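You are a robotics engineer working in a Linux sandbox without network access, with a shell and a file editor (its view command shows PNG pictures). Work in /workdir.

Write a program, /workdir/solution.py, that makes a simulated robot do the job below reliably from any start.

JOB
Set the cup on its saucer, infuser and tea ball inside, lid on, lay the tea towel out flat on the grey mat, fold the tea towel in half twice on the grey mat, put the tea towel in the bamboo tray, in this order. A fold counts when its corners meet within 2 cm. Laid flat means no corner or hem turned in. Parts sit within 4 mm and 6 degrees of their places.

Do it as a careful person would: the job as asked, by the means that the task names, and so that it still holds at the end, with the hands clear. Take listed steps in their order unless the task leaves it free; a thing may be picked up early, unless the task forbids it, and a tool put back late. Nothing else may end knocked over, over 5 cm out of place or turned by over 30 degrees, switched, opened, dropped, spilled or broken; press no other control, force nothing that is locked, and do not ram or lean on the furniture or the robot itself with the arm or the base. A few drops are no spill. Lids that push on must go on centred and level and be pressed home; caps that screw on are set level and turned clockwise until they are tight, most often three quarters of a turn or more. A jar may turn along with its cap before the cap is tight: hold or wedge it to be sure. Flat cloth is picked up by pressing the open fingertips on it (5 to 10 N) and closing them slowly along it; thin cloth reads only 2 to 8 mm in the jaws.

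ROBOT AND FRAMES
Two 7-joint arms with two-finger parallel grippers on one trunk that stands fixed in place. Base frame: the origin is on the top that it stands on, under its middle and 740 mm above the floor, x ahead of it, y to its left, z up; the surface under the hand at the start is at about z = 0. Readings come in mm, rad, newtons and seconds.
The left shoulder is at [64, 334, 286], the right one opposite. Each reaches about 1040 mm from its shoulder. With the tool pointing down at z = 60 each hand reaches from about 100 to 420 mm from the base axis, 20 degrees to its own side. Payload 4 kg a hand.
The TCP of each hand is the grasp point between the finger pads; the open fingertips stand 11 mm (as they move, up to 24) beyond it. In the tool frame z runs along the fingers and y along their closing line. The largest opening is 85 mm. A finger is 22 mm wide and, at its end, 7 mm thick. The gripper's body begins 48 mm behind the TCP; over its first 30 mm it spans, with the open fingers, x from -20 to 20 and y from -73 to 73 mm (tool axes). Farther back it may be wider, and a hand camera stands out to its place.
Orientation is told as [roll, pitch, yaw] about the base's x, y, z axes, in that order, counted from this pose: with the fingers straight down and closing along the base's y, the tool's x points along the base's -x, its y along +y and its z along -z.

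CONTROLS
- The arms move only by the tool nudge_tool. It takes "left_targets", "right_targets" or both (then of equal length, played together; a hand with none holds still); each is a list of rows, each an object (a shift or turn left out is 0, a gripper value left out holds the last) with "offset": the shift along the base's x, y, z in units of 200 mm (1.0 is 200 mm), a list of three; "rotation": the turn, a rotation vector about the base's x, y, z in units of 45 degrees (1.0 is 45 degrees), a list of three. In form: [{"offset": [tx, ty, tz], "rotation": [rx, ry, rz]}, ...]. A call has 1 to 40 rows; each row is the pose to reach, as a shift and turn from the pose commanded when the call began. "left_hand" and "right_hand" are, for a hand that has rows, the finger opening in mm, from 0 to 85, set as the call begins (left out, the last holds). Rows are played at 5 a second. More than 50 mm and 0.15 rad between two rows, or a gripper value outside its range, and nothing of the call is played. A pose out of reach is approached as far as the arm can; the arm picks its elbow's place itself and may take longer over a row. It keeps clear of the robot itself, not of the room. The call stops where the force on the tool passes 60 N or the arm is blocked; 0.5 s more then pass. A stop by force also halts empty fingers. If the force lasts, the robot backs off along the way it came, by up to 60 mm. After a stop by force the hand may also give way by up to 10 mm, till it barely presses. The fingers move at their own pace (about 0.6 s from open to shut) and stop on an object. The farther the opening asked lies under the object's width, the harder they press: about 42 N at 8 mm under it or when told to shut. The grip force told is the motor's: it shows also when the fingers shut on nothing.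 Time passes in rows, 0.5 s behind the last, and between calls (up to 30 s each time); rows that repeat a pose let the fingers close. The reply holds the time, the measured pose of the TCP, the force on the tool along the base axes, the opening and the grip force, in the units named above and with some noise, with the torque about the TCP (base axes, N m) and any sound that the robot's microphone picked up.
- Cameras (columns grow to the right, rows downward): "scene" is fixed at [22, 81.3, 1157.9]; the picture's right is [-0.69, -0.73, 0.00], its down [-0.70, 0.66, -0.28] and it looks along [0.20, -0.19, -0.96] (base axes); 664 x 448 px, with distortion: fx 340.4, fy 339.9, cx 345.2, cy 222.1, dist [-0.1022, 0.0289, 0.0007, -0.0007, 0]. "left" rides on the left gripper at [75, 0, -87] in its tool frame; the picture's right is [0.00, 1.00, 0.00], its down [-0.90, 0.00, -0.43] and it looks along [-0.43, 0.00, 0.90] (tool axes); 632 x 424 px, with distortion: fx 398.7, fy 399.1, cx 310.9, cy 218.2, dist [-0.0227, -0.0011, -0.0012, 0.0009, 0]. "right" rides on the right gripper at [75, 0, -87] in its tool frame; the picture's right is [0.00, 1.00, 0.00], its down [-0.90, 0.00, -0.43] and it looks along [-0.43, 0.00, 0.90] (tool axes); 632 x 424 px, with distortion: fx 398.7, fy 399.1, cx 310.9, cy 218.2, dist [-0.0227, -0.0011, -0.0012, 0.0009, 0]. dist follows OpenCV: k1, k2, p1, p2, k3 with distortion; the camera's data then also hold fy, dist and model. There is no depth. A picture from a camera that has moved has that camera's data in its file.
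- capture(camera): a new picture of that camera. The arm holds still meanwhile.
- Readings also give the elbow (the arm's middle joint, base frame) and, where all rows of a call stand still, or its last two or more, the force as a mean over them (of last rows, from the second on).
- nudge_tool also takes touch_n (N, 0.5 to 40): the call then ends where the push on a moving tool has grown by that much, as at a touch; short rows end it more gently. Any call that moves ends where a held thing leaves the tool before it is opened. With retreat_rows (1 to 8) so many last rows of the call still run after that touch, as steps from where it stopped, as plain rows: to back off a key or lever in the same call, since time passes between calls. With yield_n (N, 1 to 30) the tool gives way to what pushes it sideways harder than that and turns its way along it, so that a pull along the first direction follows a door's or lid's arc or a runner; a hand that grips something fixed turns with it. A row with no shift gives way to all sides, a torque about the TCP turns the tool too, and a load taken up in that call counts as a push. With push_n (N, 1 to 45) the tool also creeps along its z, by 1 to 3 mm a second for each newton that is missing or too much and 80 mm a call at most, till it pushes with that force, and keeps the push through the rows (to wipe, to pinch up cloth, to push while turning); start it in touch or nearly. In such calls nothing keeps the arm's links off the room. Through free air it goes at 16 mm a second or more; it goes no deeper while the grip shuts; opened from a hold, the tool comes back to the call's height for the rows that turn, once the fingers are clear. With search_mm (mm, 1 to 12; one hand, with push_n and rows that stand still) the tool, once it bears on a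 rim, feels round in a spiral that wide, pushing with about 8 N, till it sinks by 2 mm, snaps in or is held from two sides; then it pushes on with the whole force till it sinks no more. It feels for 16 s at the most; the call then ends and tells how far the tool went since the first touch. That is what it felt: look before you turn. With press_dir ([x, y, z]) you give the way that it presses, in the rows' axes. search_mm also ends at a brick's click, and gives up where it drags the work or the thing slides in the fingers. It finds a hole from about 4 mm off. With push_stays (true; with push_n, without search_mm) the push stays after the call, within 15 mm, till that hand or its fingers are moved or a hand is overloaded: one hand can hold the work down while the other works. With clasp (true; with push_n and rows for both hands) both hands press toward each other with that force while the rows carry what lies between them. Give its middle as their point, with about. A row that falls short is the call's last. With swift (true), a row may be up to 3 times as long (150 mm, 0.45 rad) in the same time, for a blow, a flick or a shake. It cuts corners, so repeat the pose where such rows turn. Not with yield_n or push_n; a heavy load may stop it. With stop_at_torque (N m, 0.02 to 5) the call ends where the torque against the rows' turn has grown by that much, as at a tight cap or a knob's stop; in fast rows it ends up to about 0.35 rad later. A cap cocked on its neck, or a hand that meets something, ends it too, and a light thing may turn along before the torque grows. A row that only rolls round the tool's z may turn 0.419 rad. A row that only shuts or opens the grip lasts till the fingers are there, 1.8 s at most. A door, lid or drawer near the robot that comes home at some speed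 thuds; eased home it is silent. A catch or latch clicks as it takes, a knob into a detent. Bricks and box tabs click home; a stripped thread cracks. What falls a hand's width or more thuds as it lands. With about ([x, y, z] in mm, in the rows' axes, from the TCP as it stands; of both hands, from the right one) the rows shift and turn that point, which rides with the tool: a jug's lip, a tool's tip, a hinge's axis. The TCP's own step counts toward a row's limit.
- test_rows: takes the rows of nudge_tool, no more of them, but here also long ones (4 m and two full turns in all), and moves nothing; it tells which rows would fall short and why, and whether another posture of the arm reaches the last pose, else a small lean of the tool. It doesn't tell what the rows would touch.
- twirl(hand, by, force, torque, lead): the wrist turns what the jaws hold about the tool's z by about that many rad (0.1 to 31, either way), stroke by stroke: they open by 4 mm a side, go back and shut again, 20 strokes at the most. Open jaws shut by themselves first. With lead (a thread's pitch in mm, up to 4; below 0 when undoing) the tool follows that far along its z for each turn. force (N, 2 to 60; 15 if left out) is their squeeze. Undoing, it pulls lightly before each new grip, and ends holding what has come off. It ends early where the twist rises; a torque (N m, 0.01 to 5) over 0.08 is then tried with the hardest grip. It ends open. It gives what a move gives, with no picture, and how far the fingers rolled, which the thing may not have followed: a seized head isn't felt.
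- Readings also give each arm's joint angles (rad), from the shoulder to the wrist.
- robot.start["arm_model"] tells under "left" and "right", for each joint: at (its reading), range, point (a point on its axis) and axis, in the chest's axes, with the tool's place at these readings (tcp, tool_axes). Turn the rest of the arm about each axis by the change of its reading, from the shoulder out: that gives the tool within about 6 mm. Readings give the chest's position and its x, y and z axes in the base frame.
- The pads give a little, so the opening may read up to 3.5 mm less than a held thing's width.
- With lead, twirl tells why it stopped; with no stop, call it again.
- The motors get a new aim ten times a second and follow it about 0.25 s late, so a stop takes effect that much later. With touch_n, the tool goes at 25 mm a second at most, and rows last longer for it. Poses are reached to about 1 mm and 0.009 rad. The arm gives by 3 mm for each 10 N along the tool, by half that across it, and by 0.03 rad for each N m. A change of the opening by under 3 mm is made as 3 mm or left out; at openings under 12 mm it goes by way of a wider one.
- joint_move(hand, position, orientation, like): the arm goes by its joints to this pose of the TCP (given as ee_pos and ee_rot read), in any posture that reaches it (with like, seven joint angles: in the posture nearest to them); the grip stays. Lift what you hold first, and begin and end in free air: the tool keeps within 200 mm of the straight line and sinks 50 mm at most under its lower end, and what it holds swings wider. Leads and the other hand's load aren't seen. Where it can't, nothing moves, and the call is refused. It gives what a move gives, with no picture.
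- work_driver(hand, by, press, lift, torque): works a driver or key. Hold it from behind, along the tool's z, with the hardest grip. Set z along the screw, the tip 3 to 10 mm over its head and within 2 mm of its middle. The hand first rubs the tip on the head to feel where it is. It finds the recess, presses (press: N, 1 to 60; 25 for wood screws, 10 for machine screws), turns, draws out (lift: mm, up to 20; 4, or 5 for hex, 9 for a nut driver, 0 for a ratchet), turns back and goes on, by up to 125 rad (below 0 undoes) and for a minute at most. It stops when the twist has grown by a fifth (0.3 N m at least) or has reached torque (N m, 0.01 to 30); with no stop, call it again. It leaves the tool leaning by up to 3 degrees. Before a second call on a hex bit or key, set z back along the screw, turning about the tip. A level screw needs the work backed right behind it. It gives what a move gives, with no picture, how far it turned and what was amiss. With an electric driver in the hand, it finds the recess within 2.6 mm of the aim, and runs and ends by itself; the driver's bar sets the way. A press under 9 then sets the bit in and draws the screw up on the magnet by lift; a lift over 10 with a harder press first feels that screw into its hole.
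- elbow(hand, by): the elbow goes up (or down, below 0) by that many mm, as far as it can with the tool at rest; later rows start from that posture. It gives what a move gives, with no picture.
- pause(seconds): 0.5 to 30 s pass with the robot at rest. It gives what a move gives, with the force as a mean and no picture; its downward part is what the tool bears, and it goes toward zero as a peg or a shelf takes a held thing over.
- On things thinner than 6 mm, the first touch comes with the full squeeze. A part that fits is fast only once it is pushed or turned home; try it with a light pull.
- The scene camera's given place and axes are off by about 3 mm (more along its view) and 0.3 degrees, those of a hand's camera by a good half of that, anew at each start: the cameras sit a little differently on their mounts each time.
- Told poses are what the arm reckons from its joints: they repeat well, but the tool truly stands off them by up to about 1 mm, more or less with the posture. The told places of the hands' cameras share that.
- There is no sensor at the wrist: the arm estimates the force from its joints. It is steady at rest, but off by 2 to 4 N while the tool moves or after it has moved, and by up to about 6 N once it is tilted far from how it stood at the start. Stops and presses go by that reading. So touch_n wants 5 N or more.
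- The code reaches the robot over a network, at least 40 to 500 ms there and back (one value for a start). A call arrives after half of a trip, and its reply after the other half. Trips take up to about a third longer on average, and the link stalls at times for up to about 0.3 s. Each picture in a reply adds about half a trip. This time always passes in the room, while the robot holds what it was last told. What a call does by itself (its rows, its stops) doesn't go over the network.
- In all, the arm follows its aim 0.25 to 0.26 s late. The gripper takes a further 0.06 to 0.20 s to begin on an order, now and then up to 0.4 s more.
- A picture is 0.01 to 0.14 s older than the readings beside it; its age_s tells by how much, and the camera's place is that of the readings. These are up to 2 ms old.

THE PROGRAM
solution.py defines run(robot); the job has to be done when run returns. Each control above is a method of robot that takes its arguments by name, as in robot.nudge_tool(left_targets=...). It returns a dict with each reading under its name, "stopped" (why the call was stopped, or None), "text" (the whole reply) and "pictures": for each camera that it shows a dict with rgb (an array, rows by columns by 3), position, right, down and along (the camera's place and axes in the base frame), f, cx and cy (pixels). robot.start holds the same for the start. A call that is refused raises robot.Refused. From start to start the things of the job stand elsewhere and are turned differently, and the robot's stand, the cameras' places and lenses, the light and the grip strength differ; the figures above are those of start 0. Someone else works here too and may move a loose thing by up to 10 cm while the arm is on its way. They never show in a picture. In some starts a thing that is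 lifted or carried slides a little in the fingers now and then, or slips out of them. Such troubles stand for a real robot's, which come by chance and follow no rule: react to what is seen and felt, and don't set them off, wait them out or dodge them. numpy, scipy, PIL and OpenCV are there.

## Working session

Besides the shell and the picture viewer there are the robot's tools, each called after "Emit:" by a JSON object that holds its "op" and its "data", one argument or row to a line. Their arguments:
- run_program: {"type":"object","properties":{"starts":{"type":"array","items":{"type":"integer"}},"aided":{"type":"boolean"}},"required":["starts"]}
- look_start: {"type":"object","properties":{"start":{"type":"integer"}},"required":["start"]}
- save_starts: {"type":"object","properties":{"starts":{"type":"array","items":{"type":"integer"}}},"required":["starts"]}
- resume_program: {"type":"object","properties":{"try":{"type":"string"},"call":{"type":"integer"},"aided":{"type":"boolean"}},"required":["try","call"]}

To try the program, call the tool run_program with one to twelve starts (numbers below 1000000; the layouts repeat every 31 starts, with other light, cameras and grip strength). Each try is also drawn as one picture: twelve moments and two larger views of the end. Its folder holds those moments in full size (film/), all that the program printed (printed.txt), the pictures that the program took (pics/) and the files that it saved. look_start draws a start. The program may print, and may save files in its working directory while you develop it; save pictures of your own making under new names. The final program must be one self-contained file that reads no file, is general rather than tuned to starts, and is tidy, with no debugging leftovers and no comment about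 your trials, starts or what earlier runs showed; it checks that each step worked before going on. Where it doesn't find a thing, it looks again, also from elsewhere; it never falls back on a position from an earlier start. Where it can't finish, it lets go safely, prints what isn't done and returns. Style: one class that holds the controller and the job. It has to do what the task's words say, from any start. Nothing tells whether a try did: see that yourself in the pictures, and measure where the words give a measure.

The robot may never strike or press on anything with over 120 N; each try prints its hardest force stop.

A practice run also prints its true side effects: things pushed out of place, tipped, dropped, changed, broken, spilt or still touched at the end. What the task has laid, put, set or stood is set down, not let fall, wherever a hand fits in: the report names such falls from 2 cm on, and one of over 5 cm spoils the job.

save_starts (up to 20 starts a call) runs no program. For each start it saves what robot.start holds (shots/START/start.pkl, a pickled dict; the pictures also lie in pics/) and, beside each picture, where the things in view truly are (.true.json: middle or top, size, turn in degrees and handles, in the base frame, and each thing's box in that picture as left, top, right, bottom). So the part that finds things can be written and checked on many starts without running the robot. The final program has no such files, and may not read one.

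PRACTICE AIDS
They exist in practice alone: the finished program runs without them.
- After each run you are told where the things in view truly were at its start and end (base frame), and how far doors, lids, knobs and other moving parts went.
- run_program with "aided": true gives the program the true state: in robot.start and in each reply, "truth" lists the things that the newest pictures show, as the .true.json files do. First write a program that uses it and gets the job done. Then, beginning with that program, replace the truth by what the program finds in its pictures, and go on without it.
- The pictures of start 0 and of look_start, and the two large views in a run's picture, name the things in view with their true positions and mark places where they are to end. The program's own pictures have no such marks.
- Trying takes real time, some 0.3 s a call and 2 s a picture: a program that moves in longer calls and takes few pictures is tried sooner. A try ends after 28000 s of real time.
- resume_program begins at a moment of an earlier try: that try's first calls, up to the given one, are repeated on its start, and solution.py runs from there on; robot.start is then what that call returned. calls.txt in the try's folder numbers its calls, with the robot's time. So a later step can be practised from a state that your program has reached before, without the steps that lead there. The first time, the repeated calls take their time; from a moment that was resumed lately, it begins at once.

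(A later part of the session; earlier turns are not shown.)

```bash
cd /workdir/dev; cat p_tea.py p_clothvis.py
```

```text
    # ------------------------------------------------------------------ the tea set

    def grasp_pose(self, name):
        """The left hand's pose on a part, as upright as reach allows and clear of all else there and at the saucer."""
        part, others, choices = PARTS[name], self.obstacles(name), []
        height, width = part["grip"]
        for yaw, pitch in product(range(120, 226, 15), range(10, 31, 2)):
            lift = (height + 11 * np.sin(np.radians(pitch))) * UP
            poses = [self.make_pose("left", foot + lift, yaw, pitch) for foot in (self.feet[name], self.seat(name))]
            room = min(self.clearance(poses[0], width + 20, [thing for thing in others if thing is not self.tea_tray]),
                       self.clearance(poses[1], width + 20, self.fixtures), 12)
            if all(self.in_reach("left", pose) and self.twist("left", pose) < 320 for pose in poses):
                choices.append((pitch + abs(yaw - 165) / 10 - 2 * room, poses[0]))
        if not choices:
            raise Trouble(f"the {name} is out of reach")
        return min(choices, key=lambda choice: choice[0])[1]

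    def seat(self, name):
        """Where a part's foot belongs."""
        base, height, _ = PARTS[name]["seat"]
        return self.feet[base] + height * UP

    def way_over(self, goal, name, hang):
        """Waypoints that keep the left hand, and a part whose foot hangs that far under it, low but clear."""
        start, others = self.pose("left"), self.obstacles(name)
        path = np.linspace(start, goal, 3 + int(self.gap(start, goal) / 25))
        berth = min(150, *np.hypot(*path[[0, -1], :2].T))
        path[:, :2] *= np.maximum(berth / np.hypot(*path[:, :2].T), 1)[:, None]
        for pose in path:
            under = [thing["top"] for thing in others[len(self.fixtures):]
                     if self.outside(thing, pose[:3]) < PARTS[name]["radius"] + 55]
            pose[2] = max(under, default=0) + hang + 12
        path[-1] = goal
        path[:-1, 2] = np.maximum(path[:-1, 2], path[1:, 2])
        return [self.raised("left", path[0, 2]), *path[1:]]

    def pick_up(self, name):
        """Grip a part, after a last look from just above it. Returns its foot's place from the fingertips."""
        part = PARTS[name]
        height, width = part["grip"]
        for _ in range(4):
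            grasp, expected = self.grasp_pose(name), self.feet[name]
            hover = self.shifted(grasp, (part["height"] + 28 - height) * UP)
            travel = max(145, hover[2]) * UP
            self.go({"left": [self.raised("left", travel[2]), self.shifted(hover, travel - hover[2] * UP), hover]},
                    opening=width + 20)
            foot = self.spot_part(self.capture("left"), name, expected, 30, 0.25)
            if foot is None:
                del self.feet[name]
                self.find_parts()
                continue
            self.feet[name] = foot
            if self.gap(foot, expected) > 10:
                continue
            grasp, hover = (self.shifted(pose, foot - expected) for pose in (grasp, hover))
            self.go({"left": self.shifted(hover, -15 * UP)}, rigid=True)
            self.move({"left": grasp}, step=8, rigid=True, touch_n=6)
            if self.pose("left")[2] < grasp[2] + 3:
                self.grip(["left"], 0, hold=1)
                if abs(self.width("left") - width) < 4.5:
                    self.holding.add("left")
                    return foot - self.pose("left")[:3]
            self.release(name)
        raise Trouble(f"the {name} cannot be gripped")

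    def release(self, name):
        self.grip(["left"], PARTS[name]["grip"][1] + 18)
        self.holding.discard("left")
        self.move({"left": self.shifted(self.pose("left"), 45 * UP)})

    def line_up(self, name, offset):
        """See the held part and its base in one picture; returns the hand's pose that seats it, and the new offset."""
        base, height, _ = PARTS[name]["seat"]
        if abs(self.width("left") - PARTS[name]["grip"][1]) > 5:
            raise Trouble(f"the {name} slipped out")
        picture, pose = self.capture("left"), self.pose("left")
        target, _, match = self.see_part(picture, base, self.feet[base], 25)
        if match < 0.1:
            raise Trouble(f"the {base} is not where it was")
        foot, tilt, match = self.see_part(picture, name, pose[:3] + offset, 10, name in ("cup", "infuser"))
        if match < 0.12:
            raise Trouble(f"the {name} sits badly in the fingers")
        self.note_place(base, np.r_[target[:2], self.feet[base][2]])
        offset = Rotation.from_rotvec(-tilt * picture["right"], degrees=True).apply(foot - pose[:3])
        return np.r_[target + height * UP - offset, pose[3], pose[4] + tilt, pose[5]], offset

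    def set_down(self, name, offset):
        """Carry the held part over its base and lower it until it is felt to sit."""
        base, height, slack = PARTS[name]["seat"]
        rise = PARTS[base]["height"] - height
        seated = np.r_[self.seat(name) - offset, self.pose("left")[3:]]
        self.go({"left": self.way_over(self.shifted(seated, (rise + 26) * UP), name, -offset[2])}, step=28, rigid=True)
        for _ in range(3):
            seated, offset = self.line_up(name, offset)
            aim = self.shifted(seated, 0.8 * self.heading(seated[3]))
            self.go({"left": [self.shifted(aim, (rise + above) * UP) for above in (20, 7)]}, step=15, rigid=True)
            if slack is None:
                # The fingers do not fit into the infuser: they stop at its rim.
                self.move({"left": self.shifted(aim, (rise - PARTS[name]["grip"][0]) * UP)}, step=4, rigid=True, touch_n=5)
                return self.release(name)
            self.move({"left": self.shifted(aim, -5 * UP)}, step=4, rigid=True, touch_n=5)
            if self.pose("left")[2] < seated[2] + slack:
                return self.release(name)
            self.go({"left": self.shifted(self.pose("left"), (seated[2] + rise + 26 - self.pose("left")[2]) * UP)},
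                    step=10, rigid=True)
        raise Trouble(f"the {name} does not go onto the {base}")

    def put_back(self, name, offset):
        """Stand a part that is still in the fingers where it was picked up."""
        if self.width("left") > PARTS[name]["grip"][1] - 8:
            back = np.r_[self.feet[name] - offset, self.pose("left")[3:]]
            self.move({"left": self.way_over(self.shifted(back, 20 * UP), name, -offset[2])}, step=28)
            self.move({"left": self.shifted(back, -6 * UP)}, step=4, touch_n=5)
        self.release(name)

    def check_stack(self):
        """Look from above at the stack, and strike off the parts at its top that are not in their places.

        One that stands there askew is taken up from there again; one that is gone is looked for.
        """
        picture = self.look("left", self.feet["saucer"] * [1, 1, 0] + 70 * UP, 165, 240)
        saucer = self.spot_part(picture, "saucer", self.feet["saucer"], 110, 0.15)
        if saucer is not None:
            self.note_place("saucer", saucer)
        while self.stacked:
            name = self.stacked[-1]
            seat, play = self.seat(name), 15 if name == "ball" else 3.5
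            foot, _, match = self.see_part(picture, name, seat, 25)
            if match > (0.5 if name == "lid" else 0.25) and abs(foot[2] - seat[2]) < play + 7:
                ray = foot + PARTS[name]["edges"][0][1] * UP - picture["position"]
                self.feet[name] = foot + ray * (seat[2] - foot[2]) / ray[2]
                if self.gap(foot, seat) > play:
                    self.note(f"the {self.stacked.pop()} sits askew")
                break
            self.note(f"the {self.stacked.pop()} is not in its place")
            del self.feet[name]
        if saucer is None or len(self.feet) < len(PARTS):
            self.find_parts()

    def assemble(self):
        """Stack the parts in their order; one that does not go in is put back and gripped anew."""
        self.find_parts()
        for _ in range(3 * len(ORDER)):
            name = ORDER[len(self.stacked)]
            offset = self.pick_up(name)
            try:
                self.set_down(name, offset)
                self.feet[name] = self.seat(name)
                self.stacked.append(name)
            except Trouble as trouble:
                self.note(trouble)
                self.put_back(name, offset)
            self.check_stack()
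            if len(self.stacked) == len(ORDER):
                return
        raise Trouble(f"the {ORDER[len(self.stacked)]} does not stay in its place")

    # ---------------------------------------------------------- seeing the towel

    def see_towel(self, picture, around, height=2.0):
        """Outline and corners of the towel in a picture, or None."""
        image, seen, origin = self.top_view(picture, "rgb", [around[0], around[1], height], 400)
        image = cv2.GaussianBlur(image.astype(np.float32), (0, 0), 0.8)
        hue = (np.log((image[..., 2] + 10) / (image[..., 0] + 10)) - picture["grey"] @ [-1, 1, 0]) * seen
        if (hue > 0.5).sum() < 400:
            return None
        blue = np.clip((hue - np.median(hue[hue > 0.5]) + 0.5) / 0.4, 0, 1) * seen
        mask = cv2.morphologyEx((blue > 0.35).astype(np.uint8), cv2.MORPH_OPEN, np.ones((3, 3)))
        mask = cv2.morphologyEx(mask, cv2.MORPH_CLOSE, cv2.getStructuringElement(cv2.MORPH_ELLIPSE, (15, 15)))
        ring = max(cv2.findContours(mask, cv2.RETR_EXTERNAL, cv2.CHAIN_APPROX_NONE)[0], key=cv2.contourArea)
        area = cv2.contourArea(ring, True)
        if abs(area) < 600:
            return None
        ring = ring[::int(np.sign(area)), 0].astype(float)
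        ring = np.r_[ring, ring[:1]]
        walked = np.r_[0, np.cumsum(np.linalg.norm(np.diff(ring, axis=0), axis=1))]
        ring = np.stack([np.interp(np.arange(walked[-1]), walked, ring[:, k]) for k in (0, 1)], 1)
        clear = self.sample(cv2.erode(seen.astype(np.uint8), np.ones((9, 9))), ring[None])[0] > 0
        towel = {"outline": np.c_[ring + origin[:2], np.zeros(len(ring))], "area": abs(area), "whole": clear.all(),
                 "blue": blue, "origin": origin}
        towel["centre"] = towel["outline"].mean(0)
        towel["tips"] = [self.describe_tip(towel, index) for index in self.tip_indices(towel["outline"]) if clear[index]]
        return towel

    def frame(self, towel):
        """The least rectangle round the towel: middle, axes (across and along the site) and size along them."""
        middle, size, turn = cv2.minAreaRect(towel["outline"][:, :2].astype(np.float32))
        quarters = round((self.azimuth(self.across) - turn) / 90)
        across = self.heading(turn + 90 * quarters)
        return np.r_[middle, 0.0], across, np.cross(UP, across), np.roll(size, quarters)

    def corners(self, towel):
        """Where the middle parts of the towel's four sides would meet, anticlockwise from the near left."""
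        middle, across, along, size = self.frame(towel)
        points = np.stack([(towel["outline"] - middle) @ axis for axis in (across, along)], 1)
        lines = []
        for axis, side in ((0, -1), (1, -1), (0, 1), (1, 1)):
            part = points[(side * points[:, axis] > 0) & (np.abs(points[:, 1 - axis]) < 0.36 * size[1 - axis])]
            slope, offset = np.polyfit(part[:, 1 - axis], part[:, axis], 1)
            lines.append([*np.roll([1, -slope], axis), -offset])
        meets = np.cross(lines, np.roll(lines, -1, 0))
        return middle + meets[:, :2] / meets[:, 2:] @ [across, along]

    def between_stripes(self, towel, point, along, pitch, inward):
        """The place midway between two stripes that is nearest to a point of the towel's border."""
        steps = np.linspace(-1, 1, 80, endpoint=False) * pitch
        places = point - towel["origin"] + steps[:, None, None] * along + np.arange(5, 18)[:, None] * inward
        wave = self.sample(towel["blue"], places).mean(1) @ np.exp(2j * np.pi * steps / pitch)
        return point + np.angle(wave) / (2 * np.pi) * pitch * along

    def tip_indices(self, outline):
        """Where an anticlockwise outline, one point a mm, comes to a point."""
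        ahead, behind = np.roll(outline, -20, 0) - outline, np.roll(outline, 20, 0) - outline
        angle = np.degrees(np.arctan2(self.cross(ahead, behind), (ahead * behind).sum(1))) % 360
        sharpest = np.min([np.roll(angle, k) for k in range(-10, 11)], 0)
        return np.flatnonzero((angle < 145) & (angle == sharpest))

    def describe_tip(self, towel, index):
        """A point of the outline, with a score for how well the stripes there fit a corner of the towel.

        "odds" are the log odds that it is a corner, from that score, its sharpness and how far it stands out.
        """
        outline = towel["outline"]
        sides = [self.unit(outline[(index + 20 * way) % len(outline)] - outline[index]) for way in (1, -1)]
        tip = {"index": index, "point": outline[index], "sides": sides, "score": 0.0}
        bluntness = max(np.degrees(np.arccos(sides[0] @ sides[1])) - 92, 0)
        a, b = np.meshgrid(np.arange(2.0, 46), np.arange(2.0, 42))
        stripes = np.maximum(np.clip(4.0 - np.abs(a + 0.5 - STRIPE * LONG), 0, 2),
                             np.clip(3.6 - np.abs(b + 0.5 - STRIPE * SHORT), 0, 2))
        for span in (22, 42):
            hems = []
            for way in (1, -1):
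                points = outline[(index + way * np.arange(4, span)) % len(outline)]
                middle = points.mean(0)
                along = np.linalg.svd(points - middle, full_matrices=False)[2][0]
                hems.append((middle, along * np.sign(along @ (middle - outline[index])),
                             np.abs(self.cross(points - middle, along)).max()))
            (first, ahead, bow), (second, behind, other_bow) = hems
            if self.cross(ahead, behind) < 0.88 or max(bow, other_bow) > 2.5:
                continue
            point = first + ahead * self.cross(second - first, behind) / self.cross(ahead, behind)
            if self.gap(point, outline[index]) > 6:
                continue
            for long, short in ((ahead, behind), (behind, ahead)):
                places = point - towel["origin"] + a[..., None] * long + b[..., None] * short
                white = 1 - self.sample(towel["blue"], places)
                score = np.corrcoef(white.ravel(), stripes.ravel())[0, 1] if white.std() > 0.01 else 0.0
                if score > tip["score"]:
                    tip.update(point=point, sides=[ahead, behind], score=score)
        tip["odds"] = (8 * max(tip["score"] - 0.45, 0) - 0.05 * bluntness
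                       + 0.009 * self.gap(tip["point"], towel["centre"]) - 1)
        return tip
```

```bash
cd /workdir/dev; sed -n 1,330p p_cloth.py
```

```text
    # ------------------------------------------------------- looking at the towel

    def site_point(self, across, along, height=0.0):
        """A point given from the middle of the towel's site; across leads from the left hand to the right."""
        return self.site + across * self.across + along * self.along + height * UP

    def look_at_towel(self, hand, point, yaw, distance, height=2.0):
        aim = point + 0.08 * distance * self.heading(yaw)
        return self.see_towel(self.look(hand, aim, yaw, distance, -20 if hand == "left" else -12), point, height)

    def survey_towel(self, point, distance=570, height=2.0, hand="left"):
        """Look at the towel where it should lie, and search for it if it does not show there whole."""
        towel = self.look_at_towel(hand, point, self.azimuth(-self.across if hand == "left" else -self.along), distance, height)
        return towel if towel and towel["whole"] else self.search_towel(height)

    def search_towel(self, height=2.0):
        """Look for the towel with the right hand, wherever the overhead camera or the last look suggests."""
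        self.move({hand: self.retire(hand) for hand in HANDS})
        around = self.site_point(250, -120)
        towel = self.see_towel(self.capture("scene"), around)
        for yaw in (180, 135, 225):
            around = towel["centre"] if towel else around
            towel = self.look_at_towel("right", around, yaw, 530, height) or towel
            if towel and towel["whole"]:
                break
        if not towel:
            raise Trouble("the towel is not to be seen")
        return towel

    # --------------------------------------------------------- pinching the towel

    def table_pose(self, hand, point, yaw, pitch):
        """The pose that sets both fingertips on the table about the point."""
        return self.make_pose(hand, point * [1, 1, 0] + 11 * np.sin(np.radians(abs(pitch))) * UP, yaw, pitch)

    def pinch_poses(self, hand, point, closing, opening=PINCH):
        """The table poses that close along that line, in reach and clear of all else."""
        poses = []
        for side in (90, -90):
            for pitch in sorted(range(-36, 37, 3), key=abs):
                pose = self.table_pose(hand, point, self.azimuth(closing) + side, pitch)
                if (25 < self.twist(hand, pose) < 335 and self.in_reach(hand, pose)
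                        and min(self.clearance(pose, share * opening, self.obstacles()) for share in (0, 0.5, 1)) > 2):
                    poses.append(pose)
                    break
        return poses

    def tip_pinches(self, hand, tip, hem=None):
        """Ways to pinch a tip, as (cost, pose); best is to close square to a hem that leaves it in that direction."""
        middle = self.unit(tip["sides"][0] + tip["sides"][1])
        grips = [(40, tip["point"] + 22 * middle, middle), (90, tip["point"] + 20 * middle, np.cross(UP, middle))]
        if tip["score"] > SURE or hem is not None and tip["sides"][0] @ tip["sides"][1] < 0.3:
            for edge in tip["sides"]:
                inward = self.unit(middle - (middle @ edge) * edge)
                grips += [(deeper + (0 if hem is None or edge @ hem > 0.7 else 70),
                           tip["point"] + (14 + deeper) * edge + 16 * inward, inward) for deeper in (0, 12)]
        return [(cost + 3 * abs(pose[4]) + self.misgiving(pose), pose)
                for cost, point, closing in grips for pose in self.pinch_poses(hand, point, closing)]

    def misgiving(self, pose):
        """A cost for pinching where, and above all how, the fingers have just shut on nothing."""
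        return sum(100 + 300 * np.cos(np.radians(pose[3] - miss[3])) ** 2 for miss in self.missed if self.gap(pose, miss) < 22)

    def strain(self, hand, yaw, points):
        """A cost for how near the wrist comes to its stops at those points, and the hand to other things at the last."""
        worst = max(abs(yaw - self.bearing(hand, point) - 180) for point in points)
        room = self.clearance(np.r_[points[-1], yaw, 0, 0], PINCH, self.obstacles())
        return 0.3 * worst + 3 * max(0, worst - 140) + 2 * max(0, -room)

    def approach(self, poses, opening):
        """Bring the opened hands over those poses; any other free hand makes way."""
        for hand in set(HANDS) - set(poses) - self.holding:
            if self.gap(self.pose(hand), self.rest_pose(hand)) > 20:
                self.go({hand: self.retire(hand)})
        self.go({hand: self.shifted(pose, 150 * UP) for hand, pose in poses.items()}, opening=opening)
        for hand in poses:
            self.straighten(hand)
        lower = {hand: self.shifted(pose, 12 * UP) for hand, pose in poses.items()}
        if all(self.clearance(pose, opening, self.obstacles()) > 7 for pose in lower.values()):
            return self.go(lower)
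        self.go({hand: self.shifted(pose, 35 * UP) for hand, pose in poses.items()})
        self.go(lower, step=5, touch_n=12)

    def press_and_shut(self, poses, opening):
        """Press the open fingertips on the cloth and shut them."""
        self.approach(poses, opening)
        for hand, pose in poses.items():
            self.holding.add(hand)
            self.move({hand: self.shifted(pose, -10 * UP)}, step=5, rigid=True, touch_n=6)
            self.grip([hand], 0, hold=1, push_n=8)
            if self.width(hand) < 0.7:
                return self.missed.append(pose)

    def pinch(self, poses, opening=PINCH):
        self.press_and_shut(poses, opening)
        self.check_hold()

    def catch_flap(self, hand, pose):
        """Shut the fingers just above the table; they take a corner that stands up there by its two faces."""
        self.approach({hand: pose}, WIDE)
        self.go({hand: self.shifted(pose, 3 * UP)}, rigid=True)
        self.grip([hand], 0, hold=1)
        if self.width(hand) > 0.7:
            self.holding.add(hand)

    def check_hold(self):
        if not all(0.7 < self.width(hand) < 25 for hand in self.holding):
            raise Trouble("the towel is not in the fingers")

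    def carry(self, paths, **options):
        """A move with the towel in the fingers."""
        self.missed.clear()
        self.go(paths, **options)
        self.check_hold()

    def let_go(self, hands, opening=PINCH):
        self.grip(hands, opening)
        self.holding -= set(hands)
        self.move({hand: self.shifted(self.pose(hand), -60 * self.fingers(self.pose(hand))) for hand in hands})

    def put_down_towel(self):
        """Lower whatever still hangs in the fingers onto the site and let go."""
        for hand in sorted(self.holding, key=lambda hand: (self.width(hand) > 0.7, self.pose(hand)[5] > 38)):
            pose = self.pose(hand)
            hanging = self.holding == {hand} and self.width(hand) > 0.7 and pose[2] > 30
            if hand == "left" and pose[5] > 38:
                if hanging:
                    self.move({hand: [self.turning_pose(), self.side_pose(self.site_point(0, -20, 20), 90, 50)]}, rigid=True)
                self.leave_side()
                continue
            if hanging:
                side = -1 if hand == "left" else 1
                course = self.site_point(60 * side, 120, max(pose[2], 130)), self.site_point(90 * side, -60, 12)
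                if self.move({hand: [np.r_[point, pose[3], 0, 0] for point in course]}) == "fell short":
                    self.straighten(hand)
                    self.move({hand: np.r_[course[1], pose[3], 0, 0]})
            self.let_go([hand])
            self.move({hand: self.retire(hand)})

    # -------------------------------------------------------- spreading the towel

    def pair_path(self, stations):
        """Waypoints for both hands from pairs of points; each hand turns with the line between the two."""
        poses = {hand: self.pose(hand) for hand in HANDS}
        start = self.azimuth(poses["right"] - poses["left"])
        paths = {hand: [] for hand in HANDS}
        for points in stations:
            turn = self.wrapped(self.azimuth(points[1] - points[0]) - start)
            for hand, point in zip(HANDS, points):
                pose = self.eased(hand, np.r_[point, poses[hand][3] + turn, 0.0, 0.0])
                paths[hand].append(self.cleared(hand, pose, PINCH))
        return paths

    @staticmethod
    def station(middle, direction, width):
        return middle - width / 2 * direction, middle + width / 2 * direction

    def pair_station(self):
        left, right = self.pose("left")[:3], self.pose("right")[:3]
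        return (left + right) / 2, self.unit((right - left) * [1, 1, 0]), self.gap(left, right)

    def carry_pair(self, middle, direction):
        """Lift what both hands hold and bring it to hang there."""
        start, first, width = self.pair_station()
        turn = self.wrapped(self.azimuth(direction) - self.azimuth(first))
        start[2] = max(start[2], 200)
        self.carry(self.pair_path([
            self.station(start + (middle - start) * share, self.heading(self.azimuth(first) + turn * share), width - 6)
            for share in np.linspace(0, 1, 2 + int(abs(turn) / 30))]))

    def pull_taut(self):
        """Move the hands apart until the cloth between them pulls; returns their distance."""
        middle, direction, _ = self.pair_station()
        self.move(self.pair_path([self.station(middle, direction, np.hypot(LONG, SHORT))]), step=4.5, touch_n=5)
        self.check_hold()
        return self.pair_station()[2]

    def hem_course(self):
        """The places that the middle of a held short hem passes as the towel is laid.

        The towel is drawn over the table's edge first, so that its far hem trails.
        """
        return [self.site_point(0, along, height)
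                for along, height in ((150, 380), (270, 365), (270, 325), (150, 290), (-102, 35), (-140, 20))]

    def hem_stations(self, hand):
        """The points that this hand passes as it lays the towel by a short hem."""
        return [self.station(place, self.across, SHORT - 30)[HANDS.index(hand)] for place in self.hem_course()]

    def lay_by_hem(self, width):
        """Draw the towel, hanging by a short hem, down onto its site; the opened fingers sweep that hem outward."""
        stations = [self.station(place, self.across, width - 10) for place in self.hem_course()[1:]]
        stations[1][0][2] -= (width - 10) * np.tan(np.radians(self.V["tilt"]))
        self.go(self.pair_path(stations), step=38)
        self.grip(HANDS, PINCH)
        self.holding.clear()
        self.move({hand: [self.shifted(self.pose(hand), -ahead * self.along - 10 * UP) for ahead in (10, 52)]
                   for hand in HANDS}, step=18)

    def lay_for_next_corner(self, width):
        """Draw the towel, hanging by a diagonal or a long hem, down so that a free corner trails onto the site."""
        if width > LONG:
            turn, course = 0, ((-165, 240, 290, 10), (-160, 170, 215, 10), (-135, -20, 100, 15), (-115, -130, 8, 45))
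        else:
            turn, course = -35, ((125, 213, 330, 10), (50, 105, 235, 10), (-89, -93, 35, 10), (-115, -130, 8, 10))
        direction = self.heading(self.azimuth(self.across) + turn)
        self.carry(self.pair_path([(self.site_point(*left), self.site_point(*left) + (width - slack) * direction)
                                   for *left, slack in course]))

    def stretch_and_lay(self):
        """Stretch what both hands hold and lay the towel by it, once it is a short hem.

        Until then the right hand moves on from corner to corner, while the left one keeps its hold.
        """
        for _ in range(4):
            self.carry_pair(self.hem_course()[0], self.across)
            width = self.pull_taut()
            if width < SHORT:
                return self.lay_by_hem(width)
            self.lay_for_next_corner(width)
            self.let_go(["right"])
            self.pinch({"right": self.second_corner("right")})
        raise Trouble("no short hem comes to hand")

    def hems(self, towel):
        """The stretches of the outline that may be free short hems, as (doubt, first tip, second tip)."""
        found = []
        for first, second in permutations(towel["tips"], 2):
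            reach = second["point"] - first["point"]
            shortfall = SHORT - np.linalg.norm(reach)
            outline = np.roll(towel["outline"], -first["index"], 0)
            stretch = outline[:(second["index"] - first["index"]) % len(outline) + 1] - first["point"]
            bow = np.abs(self.cross(stretch, self.unit(reach))).max()
            doubt = np.logaddexp(0, [-first["odds"], -second["odds"]]).sum() + max(shortfall, bow) / 60
            if -12 < shortfall < 90 and bow < 45 and doubt < 4 * towel["area"] / (LONG * SHORT) - 0.8:
                found.append((doubt, first, second))
        return found

    def best_hem_hold(self, towel):
        """The best poses in which to take a free short hem, rather the far one, with both hands, or None."""
        choices = []
        for doubt, *tips in self.hems(towel):
            for order in (tips, tips[::-1]):
                line = self.unit(order[1]["point"] - order[0]["point"])
                turn = self.wrapped(self.azimuth(self.across) - self.azimuth(line))
                if not -55 < turn < 110:
                    continue
                options = [[(cost + self.strain(hand, pose[3] + turn, self.hem_stations(hand)), pose)
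                            for cost, pose in self.tip_pinches(hand, order[k], (1 - 2 * k) * line)]
                           for k, hand in enumerate(HANDS)]
                farness = (order[0]["point"] + order[1]["point"] - 2 * towel["centre"]) @ self.along
                choices += [(300 * doubt - farness / 4 + a + b, {"left": left, "right": right})
                            for a, left in options[0] for b, right in options[1]
                            if self.between_hands((left, right), PINCH) > 40]
        return min(choices, key=lambda choice: choice[0])[1] if choices else None

    def take_open_hem(self, towel, side):
        """Take the far (side 1) or near (side -1) hem of a towel that lies almost open.

        A corner that is turned in is caught by its flap if that lies on top.
        """
        _, across, along, _ = self.frame(towel)
        turn, poses = self.wrapped(self.azimuth(self.across) - self.azimuth(across)), {}

        def easiest(hand, choices):
            return min(choices, key=lambda pose: self.strain(hand, pose[3] + turn, self.hem_stations(hand)) + 3 * abs(pose[4]))

        for hand, corner, edge in zip(HANDS, self.corners(towel)[[3, 2] if side > 0 else [0, 1]], (across, -across)):
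            cut, diagonal = self.gap(corner, towel["outline"]).min(), self.unit(edge - side * along)
            choices = self.pinch_poses(hand, corner + cut * diagonal, diagonal, WIDE)
            if cut > FLAP and choices:
                self.catch_flap(hand, easiest(hand, choices))
            if hand not in self.holding:
                point = corner + max(cut - 5, 0) * diagonal - 16 * side * along
                choices = next(filter(None, (self.pinch_poses(hand, point + depth * edge, along) for depth in (14, 24, 36))), None)
                if not choices:
                    raise Trouble("the hem is out of reach")
                poses[hand] = easiest(hand, choices)
        if poses:
            self.pinch(poses)

    def drag_by_corner(self, towel):
        """Hang the towel from its likeliest corner in the right hand and draw it out over the mat."""
        start, end = self.site_point(-120, 130, 480), self.site_point(265, -235, 8)
        choices = []
        for tip in towel["tips"]:
            turn = self.wrapped(self.azimuth(start - end) - self.azimuth(tip["sides"][0] + tip["sides"][1]))
            merit = 150 * tip["odds"] - 2 * max(0, self.outside(self.mat, tip["point"]) + 20) + self.random.uniform(0, 80)
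            for cost, pose in self.tip_pinches("right", tip):
                yaw = self.make_pose("right", (start + end) / 2, pose[3] + turn)[3]
                choices.append((cost + self.strain("right", yaw, (start, end)) - merit, pose, yaw))
        if not choices:
            raise Trouble("no part of the towel is in reach")
        _, pose, yaw = min(choices, key=lambda choice: choice[0])
        self.pinch({"right": pose}, towel.get("pinch", PINCH))
        above = np.r_[(pose[:2] + self.site[:2]) / 2, 440]
        self.carry({"right": [self.raised("right", 200), np.r_[above, (pose[3] + yaw) / 2, 0, 0], np.r_[start, yaw, 0, 0]]})
        self.carry({"right": np.r_[end, yaw, 0, 0]})

    def second_corner(self, hand):
        """A pinch for the free hand: best a corner a short hem away from the held one.

        The left hand, which begins, may also take the far end; the right one takes a corner that trails.
        """
        view = (self.site_point(25, -30), 180, 570) if hand == "left" else (self.site_point(70, 40), 215, 450)
        towel = self.look_at_towel(hand, *view)
        held, choices = self.pose(OTHER[hand]), []
        for tip in towel["tips"] if towel else []:
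            line = (tip["point"] - held[:3]) * (1 if hand == "right" else -1)
            distance = self.gap(tip["point"], held)
            if hand == "left":
                merit = 2 * distance + 300 * (tip["score"] > 0.8 and distance < LONG)
            elif line @ self.along > 110 and distance < LONG + 15:
                merit = -2 * abs(distance - SHORT + 20)
            else:
                continue
            turn = self.azimuth(self.across) - self.azimuth(line)
            merit += 100 * tip["odds"]
            choices += [(cost + self.strain(hand, pose[3] + turn, self.hem_stations(hand)) - merit, pose)
                        for cost, pose in self.tip_pinches(hand, tip, self.unit(held[:3] - tip["point"]))
                        if distance > 160 and self.between_hands((pose, held), PINCH) > 30]
        if not choices:
            raise Trouble("no second corner is in reach")
        return min(choices, key=lambda choice: choice[0])[1]

    def flaws(self, towel):
        """How far the outline falls short at each corner of a towel that lies almost open on its site, or None."""
        _, across, _, size = self.frame(towel)
        if np.abs(size - [SHORT, LONG]).max() > 35 or across @ self.across < 0.94 or towel["area"] < 0.9 * size.prod():
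```

```bash
cd /workdir/dev; sed -n 331,620p p_cloth.py; cat site_truth.py; cat ed.py
```

```text
            return None
        return self.gap(self.corners(towel)[:, None], towel["outline"]).min(1)

    def lies_flat(self, towel, slack):
        """Whether the towel lies open on its site, with no corner or hem turned in by more than the slack."""
        middle, across, _, _ = self.frame(towel)
        offset, outline = middle - self.site, towel["outline"]
        if (self.flaws(towel) is None or across @ self.across < 0.98 or abs(offset @ self.across) > 35
                or offset @ self.along < -50 or self.outside(self.mat, outline).max() > 4):
            return False
        corners = self.corners(towel)
        sides = self.gap(corners, np.roll(corners, -1, 0))
        border = np.linspace(corners, np.roll(corners, -1, 0), 12, endpoint=False).reshape(-1, 1, 3)
        return (self.gap(border, outline).min(1).max() < slack
                and (sides - [SHORT, LONG, SHORT, LONG]).reshape(2, 2).mean(0).min() > -15)

    def smooth_corners(self, towel):
        """Stroke the corners outward and press them down, two at a time, so that none stands up."""
        corners = self.corners(towel)
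        for pair in (corners[:2], corners[:1:-1]):
            strokes = {}
            for hand, corner in zip(HANDS, pair):
                outward = self.unit(corner - corners.mean(0))
                choices = [pose for closing in (outward, np.cross(UP, outward))
                           for pose in self.pinch_poses(hand, corner - 8 * outward, closing, 0)]
                if choices:
                    pose = min(choices, key=lambda pose: abs(self.twist(hand, pose) - 180) + 9 * abs(pose[4]))
                    strokes[hand] = [self.shifted(pose, high * UP - back * outward)
                                     for back, high in ((38, 13), (14, 8), (2, 4), (0, 0), (0, 0), (0, 16))]
            if strokes:
                self.approach({hand: stroke[0] for hand, stroke in strokes.items()}, 0)
                self.move(strokes, step=9, rigid=True)
                self.move({hand: self.way_up(hand) for hand in strokes})

    def spread_towel(self, towel):
        """Lay the towel out flat on its site; returns how it lies.

        It is laid again by a hem for as long as that helps, else it is shaken out from one corner. Laying
        it by the far hem turns it over, which brings a corner that was turned under to the top.
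        """
        best, patience, side = 0.0, 0, -1
        for _ in range(24):
            if self.lies_flat(towel, NEARLY):
                self.smooth_corners(towel)
                towel = self.survey_towel(self.site_point(0, 5))
                if self.lies_flat(towel, FLAT):
                    return towel
            share, flaws = towel["area"] / (LONG * SHORT), self.flaws(towel)
            best, patience = (share, 4) if share > best + 0.02 else (best, patience - 1)
            try:
                if flaws is not None and patience > 0:
                    side = -1 if side > 0 and flaws[:2].max() > FLAP > flaws[2:].max() else 1
                    self.take_open_hem(towel, side)
                else:
                    hold, side = patience > 3 and self.best_hem_hold(towel), -1
                    if not hold:
                        best = 0.0
                        self.drag_by_corner(towel)
                    self.pinch(hold or {"left": self.second_corner("left")})
                self.stretch_and_lay()
            except Trouble as trouble:
                self.note(trouble)
                patience -= 1
            self.put_down_towel()
            towel = self.survey_towel(self.site_point(0, 5))
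        raise Trouble("the towel does not lie flat")

    # ---------------------------------------------------------- folding the towel

    def check_fold(self, towel, wanted):
        """The folded towel's outline has to fill a rectangle of about the wanted size."""
        if not towel["whole"]:
            raise Trouble("the folded towel is not to be seen")
        size = self.frame(towel)[3]
        if np.abs(size - wanted - 4).max() > 22 or towel["area"] < 0.8 * size.prod():
            raise Trouble("the fold came out crooked")
        return towel

    def mismatch(self, stack):
        """How much larger than a quarter of the towel the stack is; layers that lie askew make it so."""
        return (self.frame(stack)[3] - [LONG / 2, SHORT / 2]).max()

    def by_top_layer(self, stack):
        """The stack, with no tip to take but one just inside its open corner, where a narrow pinch lifts the top layer."""
        _, across, along, _ = self.frame(stack)
        tip = {"point": self.corners(stack)[3] + 11 * (across - along), "sides": [-along, across], "score": 0.0, "odds": 0.0}
        return dict(stack, tips=[tip], pinch=self.V["narrow"])

    def fold_once(self, towel):
        """Lift the towel by the middles of its long hems and lay the two halves down together.

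        The line between the hands slants a little, to make up for a towel that lies out of square.
        """
        _, across, along, _ = self.frame(towel)
        corners, poses = self.corners(towel), {}
        slant = 0.01 + 70 * self.unit([-1, 1, 1, -1] @ corners) @ self.unit([-1, -1, 1, 1] @ corners)
        self.probe(f"shear {slant / 1.22:.1f}", False)
        slant = np.clip(slant + 1.8, -2, 3)
        for hand, side, hem in zip(HANDS, (1, -1), (corners[[0, 3]], corners[[1, 2]])):
            middle = self.between_stripes(towel, hem.mean(0), along, STRIPE_PITCH * LONG, side * across)
            choices = self.pinch_poses(hand, middle + side * (12 * across + slant * along), along)
            if not choices:
                raise Trouble("the long hems are out of reach")
            poses[hand] = min(choices, key=lambda pose: self.heading(pose[3]) @ across)
        self.pinch(poses)
        width = self.pair_station()[2]

        def course(*places):
            return self.pair_path([self.station(self.site_point(0, *place), self.across, width) for place in places])

        self.carry(course((0, 110), (60, 200), (265, 190), (265, 165)), step=30, hold=2)
        self.go(course((150, 137), (10, 16), (-5, 7)), step=25)
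        self.let_go(HANDS, 30)
        return self.check_fold(self.survey_towel(self.site_point(0, 85), 470, 6), (SHORT, LONG / 2))

    def side_pose(self, point, swing, lean=SIDE_LEAN, opening=0.0):
        """The left hand's pose with one finger above the other and the lower fingertip at the point.

        The fingers point from the table's far edge toward the robot, unless they are swung from there.
        """
        inward = self.azimuth(-self.along)
        upward = np.sin(np.radians(lean)) * UP + np.cos(np.radians(lean)) * self.heading(inward + swing)
        yaw = self.make_pose("left", self.site, inward)[3] + swing - 90
        return np.r_[point + opening / 2 * upward, yaw, 0.0, lean]

    def push_to_edge(self, towel, turn):
        """Press on the folded towel and slide it, with that turn, until its short hems stand out over the far edge.

        Returns how it then lies.
        """
        middle, across, _, _ = self.frame(towel)
        turn += self.wrapped(self.azimuth(self.across) - self.azimuth(across))
        goal = self.site_point(0, self.edge + OVERHANG - LONG / 4 + abs(turn) / 15)
        while not self.in_reach("left", self.side_pose(goal + 100 * self.along + 15 * self.across, 0)):
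            goal -= 5 * self.across
        pose = self.table_pose("right", middle, self.azimuth(-self.along) - turn / 2, 0)
        self.approach({"right": pose}, OPEN)
        self.move({"right": self.shifted(pose, -25 * UP)}, step=5, rigid=True, touch_n=5)
        self.grip(["right"], OPEN, hold=1, push_n=9)
        self.go({"right": self.pose("right") + np.r_[goal - middle, turn, 0, 0]}, step=13, rigid=True, push_n=9)
        wanted = (SHORT / 2 if abs(turn) > 45 else SHORT, LONG / 2)
        return self.check_fold(self.survey_towel(goal, 430, 5, "right"), wanted)

    def clamp_hems(self, hems):
        """Take all layers at a point of the overhanging hems. The lower finger first feels for the table's edge."""
        across, reach = (hems - self.site) @ self.across, (hems - self.site) @ self.along

        def beside(along, height, swing=0):
            return self.side_pose(self.site_point(across, along, height), swing, opening=SIDE_OPENING)

        self.go({"left": self.way_up("left"), "right": self.rest_pose("right")}, opening=SIDE_OPENING)
        self.take_posture("left", self.turning_pose(), -0.8)
        self.holding.add("left")
        self.go({"left": [beside(reach + 10, 130, 45), beside(reach + 10, 40), beside(reach + 8, -20)]}, rigid=True)
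        if not self.move({"left": beside(self.edge - 15, -20)}, step=4, rigid=True, touch_n=6):
            raise Trouble("the table's edge is not to be felt")
        self.edge += (self.pose("left") - beside(self.edge, -20))[:3] @ self.along
        depth = max(reach - OVERHANG, self.edge)
        self.go({"left": [beside(depth + 4, -17), beside(depth + 4, 0)]}, step=6, rigid=True)
        self.move({"left": self.side_pose(self.site_point(across, depth, 8), 0)}, step=5, opening=0, hold=1, rigid=True)
        self.check_hold()
        self.probe(f"clamped {reach - self.edge:.0f}")

    def take_line(self, hems, fold):
        """Take the folded towel at both ends of a line from its hems to its first fold, where a pinch holds all layers."""
        self.clamp_hems(hems)
        for opening in (32, 40, 26):
            self.press_and_shut({"right": self.table_pose("right", fold + 8 * self.along, self.azimuth(-self.along), -8)}, opening)
            if self.width("right") > 1.2:
                break
            self.let_go(["right"], opening)
        self.holding.add("right")
        self.check_hold()
        self.probe("pinched")

    def lay_over(self, rim, way, across, end, rise=0.0, dip=0.0):
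        """Lift what hangs from the held line, give it a quarter turn and draw it toward the robot over a rim.

        The line then runs that way. Its middle ends so far across, back and up from the rim's place, with the
        left hand's lean as the last figure.
        """
        left, right, V = self.pose("left"), self.pose("right"), self.V
        span, aside = (left - right)[:3] @ self.along, (right - left)[:3] @ self.across
        turn, trail = self.wrapped(self.azimuth(way) - self.azimuth(-self.along)), np.cross(UP, way)
        back, height, lean = end
        above = (left[:3] + right[:3]) / 2 * [1, 1, 0] - 40 * self.along + (rim[2] + 150) * UP
        outside = rim + 40 * trail + 150 * UP
        rising = [(above + share * (outside - above), share * turn, SIDE_LEAN, 0, 0, 10 - rise) for share in np.linspace(0, 1, 7)]
        hanging = [(rim + 40 * trail + V["hang"] * UP, turn, V["lean"], 0, 0, V["low"] - rise)]
        sinking = [(rim + across * way - far * trail + high * UP, turn, *rest) for far, high, *rest in (
            (60, V["hang"] - 27, V["lean"], 10, 0, V["low"] - rise / 2), (back - 40, height + 14, lean + 4, V["roll"], 6, 10),
            (back, height, lean, V["roll"], 10, rim[2] + height - rim[2] / 7 - 8))]
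        ends = [np.r_[key[0], key[1:]] for key in hanging + sinking]
        sinking = [(row[:3], *row[3:]) for a, b, count in zip(ends, ends[1:], (3, 3, 1)) for row in np.linspace(a, b, count + 1)[1:]]
        for keys in (rising + hanging, sinking):
            paths = {hand: [] for hand in HANDS}
            for place, swing, lean, roll, ahead, low in keys:
                line = self.heading(self.azimuth(-self.along) + swing)
                point = place + span / 2 * line + (aside + ahead) * np.cross(UP, line) - low * UP
                tries = [self.side_pose(place - span / 2 * line, swing, less) for less in np.arange(lean, 33, -1.0)]
                pose = next((pose for pose in tries if self.in_reach("left", pose)), tries[-1])
                tip = Rotation.from_rotvec(dip * swing / turn * np.clip((place[2] - 30) / 50, 0, 1) * line, degrees=True)
                paths["left"].append(self.describe(pose[:3], tip * Rotation.from_matrix(self.axes(pose) @ TOOL_DOWN), pose[3]))
                paths["right"].append(self.eased("right", np.r_[point, right[3] + swing, 0, roll]))
            self.carry(paths, step=22, hold=2, rigid=True)
            self.probe("over")
        self.let_go(["right"], 22)
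        self.leave_side()

    def leave_side(self):
        """Draw the left hand, which lies on its side, out of the cloth and set it upright."""
        pose = self.pose("left")
        self.grip(["left"], self.V["open"])
        self.holding.discard("left")
        swing, back = self.wrapped(pose[3] + 90 - self.azimuth(-self.along)), -self.heading(pose[3] + 90)
        path = [self.side_pose(pose[:3] + far * back + high * UP, swing, pose[5] - upright)
                for far, high, upright in ((26, 14, 7), (30, 60, 12), (10, 160, 12))]
        self.move({"left": path + [self.turning_pose()] * int(swing < 60)}, step=18, rigid=True)
        self.take_posture("left", self.rest_pose("left"))

    def turning_pose(self):
        """Where the left hand is laid on its side, or set upright again."""
        return self.side_pose(self.site_point(0, 170, 170), 90, 55)

    def fold_again(self, sheet):
        """Lift the folded sheet by its middle line and lay the two halves down together.

        The left hand holds a little off the middle, since one half goes round its finger.
        """
        sheet = self.push_to_edge(sheet, 0)
        _, across, along, _ = self.frame(sheet)
        corners = self.corners(sheet)
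        fold = self.between_stripes(sheet, corners[:2].mean(0), across, STRIPE_PITCH * SHORT, along)
        self.take_line(corners[2:].mean(0) + self.V["off"] * across, fold + self.V["roff"] * across)
        shift = min(30, self.outside(self.tray, self.site_point(0, 90)) - LONG / 4 - 18)
        self.lay_over(self.site_point(30, self.edge), self.across, shift - 30, (205, 12, 52), dip=self.V["dip"])
        return self.check_fold(self.survey_towel(self.site_point(shift, 85), 400, 10), (LONG / 2, SHORT / 2))

    # --------------------------------------------------- putting the towel away

    def lay_in_tray(self, stack):
        """Lift the folded towel by its last fold and draw it over the tray's far rim."""
        stack = self.push_to_edge(stack, -90)
        across = self.frame(stack)[1]
        self.tray = self.find_tray([self.look("right", self.tray["centre"], self.azimuth(-self.along), 480)]) or self.tray
        way = self.heading(self.azimuth(self.across) + (self.tray["yaw"] - self.azimuth(self.across) + 45) % 90 - 45)
        fold, _, _, hems = self.corners(stack)
        self.take_line(hems + self.V["in_l"] * across, fold + self.V["in_r"] * across)
        rim = self.tray["centre"] + self.tray["half"][1] * np.cross(UP, way) + self.tray["top"] * UP
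        self.lay_over(rim + 8 * way, way, 0, (206 - self.V["in_l"], -6, 38), self.V["in_l"] - 15)
        stack = self.check_fold(self.survey_towel(self.tray["centre"], 370, 14, "right"), (LONG / 2, SHORT / 2))
        if self.outside(self.tray, stack["outline"]).max() > -4:
            raise Trouble("the towel lies on the tray's rim")
        return stack

    # -------------------------------------------------------------------- the job

    def put_towel_away(self):
        """Spread and fold the towel and put it in the tray. If its corners do not meet, it is spread out anew."""
        self.plan_site()
        towel = self.search_towel()
        for allowed in self.V["allowed"]:
            towel = self.spread_towel(towel)
            try:
                stack = self.fold_again(self.fold_once(towel))
                if self.mismatch(stack) < allowed:
                    stack = self.lay_in_tray(stack)
                    if self.mismatch(stack) < allowed + 2 and not self.again():
                        return
                self.note("the corners do not meet")
                towel = self.by_top_layer(stack)
            except Trouble as trouble:
                self.note(trouble)
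                self.put_down_towel()
                towel = self.search_towel()
        raise Trouble("the towel does not come out neatly folded")

    def run(self):
        jobs = ["put the tea set together", "lay out, fold and put away the towel"]
        try:
            self.survey_table()
            self.assemble()
            jobs.pop(0)
            self.put_towel_away()
        except (Trouble, self.robot.Refused) as trouble:
            print(f"Not done: {'; '.join(jobs)} ({trouble}).")
            self.put_down_towel()
        self.move({hand: self.retire(hand) for hand in HANDS})

import re
class F:
    def __init__(f,n): f.n=n; f.s=open(n).read()
    def __enter__(f): return f
    def __exit__(f,t,*a):
        if t is None: open(f.n,'w').write(f.s)
    def rep(f,a,b):
        assert f.s.count(a)==1,(f.s.count(a),a); f.s=f.s.replace(a,b)
    def method(f,name,new):
        m=re.search(r'(    @staticmethod\n)?    def '+name+r'\(.*?(?=\n    def |\n    @|\n    # ---|\Z)',f.s,re.S); assert m,name
        f.s=f.s[:m.start()]+new.lstrip('\n')+f.s[m.end()+(0 if new else 1):]
```

```bash
cd /workdir/runs; for d in 139_* 140_*; do echo "== $d $(grep -h '^real' $d/log.txt) $(grep -h '^DONE' $d/log.txt)"; grep -hE "near\?|FLAT\?|>> (take_open_hem|drag_by|lay_by_hem|lay_for)|TRUE" $d/log.txt | sed -E 's/ +near\? (True|False).*shear ([-0-9.]+).*/near \1 \2/; s/ +FLAT\? (True|False).*shear ([-0-9.]+).*/FLAT \1 \2/; s/>> take_open_hem/hem/; s/>> drag_by_corner/drag/; s/>> lay_by_hem.*/lay/; s/>> lay_for.*/next/; s/ +TRUE ([a-z_]+) spread ([0-9]+).*/[\1 \2]/' | tr '\n' ';' | cut -c1-420; echo; done
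```

```text
== 139_start125 real 1091 DONE 340.7
drag;next;lay;near True 2.2;FLAT True 2.6;[fold_once 13];[push_to_edge 14];[fold_again 19];[push_to_edge 21];[lay_in_tray 21];

== 139_start129 real 1324 DONE 386.5
drag;next;next;lay;lay;near True -0.5;FLAT True -0.4;[fold_once 15];[push_to_edge 14];[fold_again 34];[push_to_edge 33];[lay_in_tray 34];

== 139_start131 real 1254 DONE 374.0
drag;next;lay;lay;near True -1.3;FLAT True -1.2;[fold_once 6];[push_to_edge 9];[fold_again 29];[push_to_edge 27];[lay_in_tray 25];

== 139_start134 real 1519 DONE 420.5
drag;next;next;drag;next;lay;near False 1.6;hem 1;lay;near True -1.4;FLAT True -1.2;[fold_once 8];[push_to_edge 16];[fold_again 33];[push_to_edge 32];[lay_in_tray 30];

== 139_start148 real 946 DONE 249.8
drag;drag;next;next;lay;lay;

== 139_start154 real 916 DONE 250.2
drag;next;next;lay;lay;near False -5.0;hem 1;lay;near False -0.1;hem 1;lay;

== 139_start157 real 1107 DONE 321.9
drag;next;lay;near True 1.0;FLAT True 1.7;[fold_once 8];[push_to_edge 16];[fold_again 20];[push_to_edge 22];[lay_in_tray 21];

== 139_start164 real 949 DONE 278.7
drag;drag;next;lay;near False 2.2;hem 1;lay;near True -0.9;FLAT False -0.8;hem -1;lay;

== 139_start170 real 1288 DONE 353.7
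drag;drag;next;drag;next;next;lay;drag;next;next;lay;

== 139_start175 real 1071 DONE 304.0
drag;next;lay;near True 1.2;FLAT True 1.6;[fold_once 9];[push_to_edge 11];[fold_again 21];[push_to_edge 21];[lay_in_tray 18];

== 139_start180 real 791 DONE 253.0
drag;next;lay;near True 1.8;FLAT True 1.8;[fold_once 13];[push_to_edge 12];

== 139_start183 real 1227 DONE 361.1
drag;next;lay;near False -0.9;hem 1;lay;near True -1.1;FLAT True -1.0;[fold_once 13];[push_to_edge 15];[fold_again 19];[push_to_edge 19];[lay_in_tray 24];

== 140_start125 real 1538 DONE 337.3
drag;next;lay;near True 0.8;FLAT True 1.4;[fold_once 9];[push_to_edge 12];[fold_again 24];[push_to_edge 22];[lay_in_tray 20];

== 140_start129 real 640 DONE 145.4
drag;lay;near True 1.4;FLAT True 1.5;

== 140_start131 real 1741 DONE 379.6
drag;next;lay;near True 2.1;FLAT True 1.8;[fold_once 13];[push_to_edge 25];[fold_again 23];[push_to_edge 22];[lay_in_tray 22];

== 140_start134 real 1565 DONE 345.7
drag;next;lay;near False 1.8;hem 1;lay;near True -0.8;FLAT True -1.0;[fold_once 6];[push_to_edge 10];[fold_again 15];[push_to_edge 15];[lay_in_tray 13];

== 140_start136 real 1818 DONE 341.9
drag;next;next;lay;drag;next;next;lay;drag;next;next;lay;

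== 140_start145 real 1591 DONE 364.4
drag;next;lay;near True 1.6;FLAT True 2.6;[fold_once 12];[push_to_edge 12];[fold_again 24];[push_to_edge 24];[lay_in_tray 20];

== 140_start155 real 1858 DONE 401.6
drag;next;lay;near False -2.3;hem 1;lay;near True -0.6;FLAT True -1.2;[fold_once 7];[push_to_edge 14];[fold_again 7];[push_to_edge 10];[lay_in_tray 7];

== 140_start157 real 1514 DONE 338.0
drag;next;lay;near True 1.5;FLAT True 2.0;[fold_once 11];[push_to_edge 21];[fold_again 18];[push_to_edge 19];[lay_in_tray 20];

== 140_start163 real 2173 DONE 468.1
drag;lay;drag;next;next;lay;lay;near True -0.5;FLAT True -1.2;[fold_once 16];[push_to_edge 21];[fold_again 28];[push_to_edge 28];[lay_in_tray 26];

== 140_start175 real 1468 DONE 309.9
drag;next;lay;near True 2.5;FLAT True 1.9;[fold_once 10];[push_to_edge 11];[fold_again 22];[push_to_edge 23];[lay_in_tray 22];

== 140_start180 real 1211 DONE 268.0
drag;next;lay;near True 1.9;FLAT True 1.5;[fold_once 10];[push_to_edge 10];[fold_again 55];

== 140_start183 real 2212 DONE 444.3
drag;next;lay;drag;next;next;lay;near True -0.7;FLAT True -0.8;[fold_once 5];[push_to_edge 10];[fold_again 16];[push_to_edge 22];[lay_in_tray 31];
```

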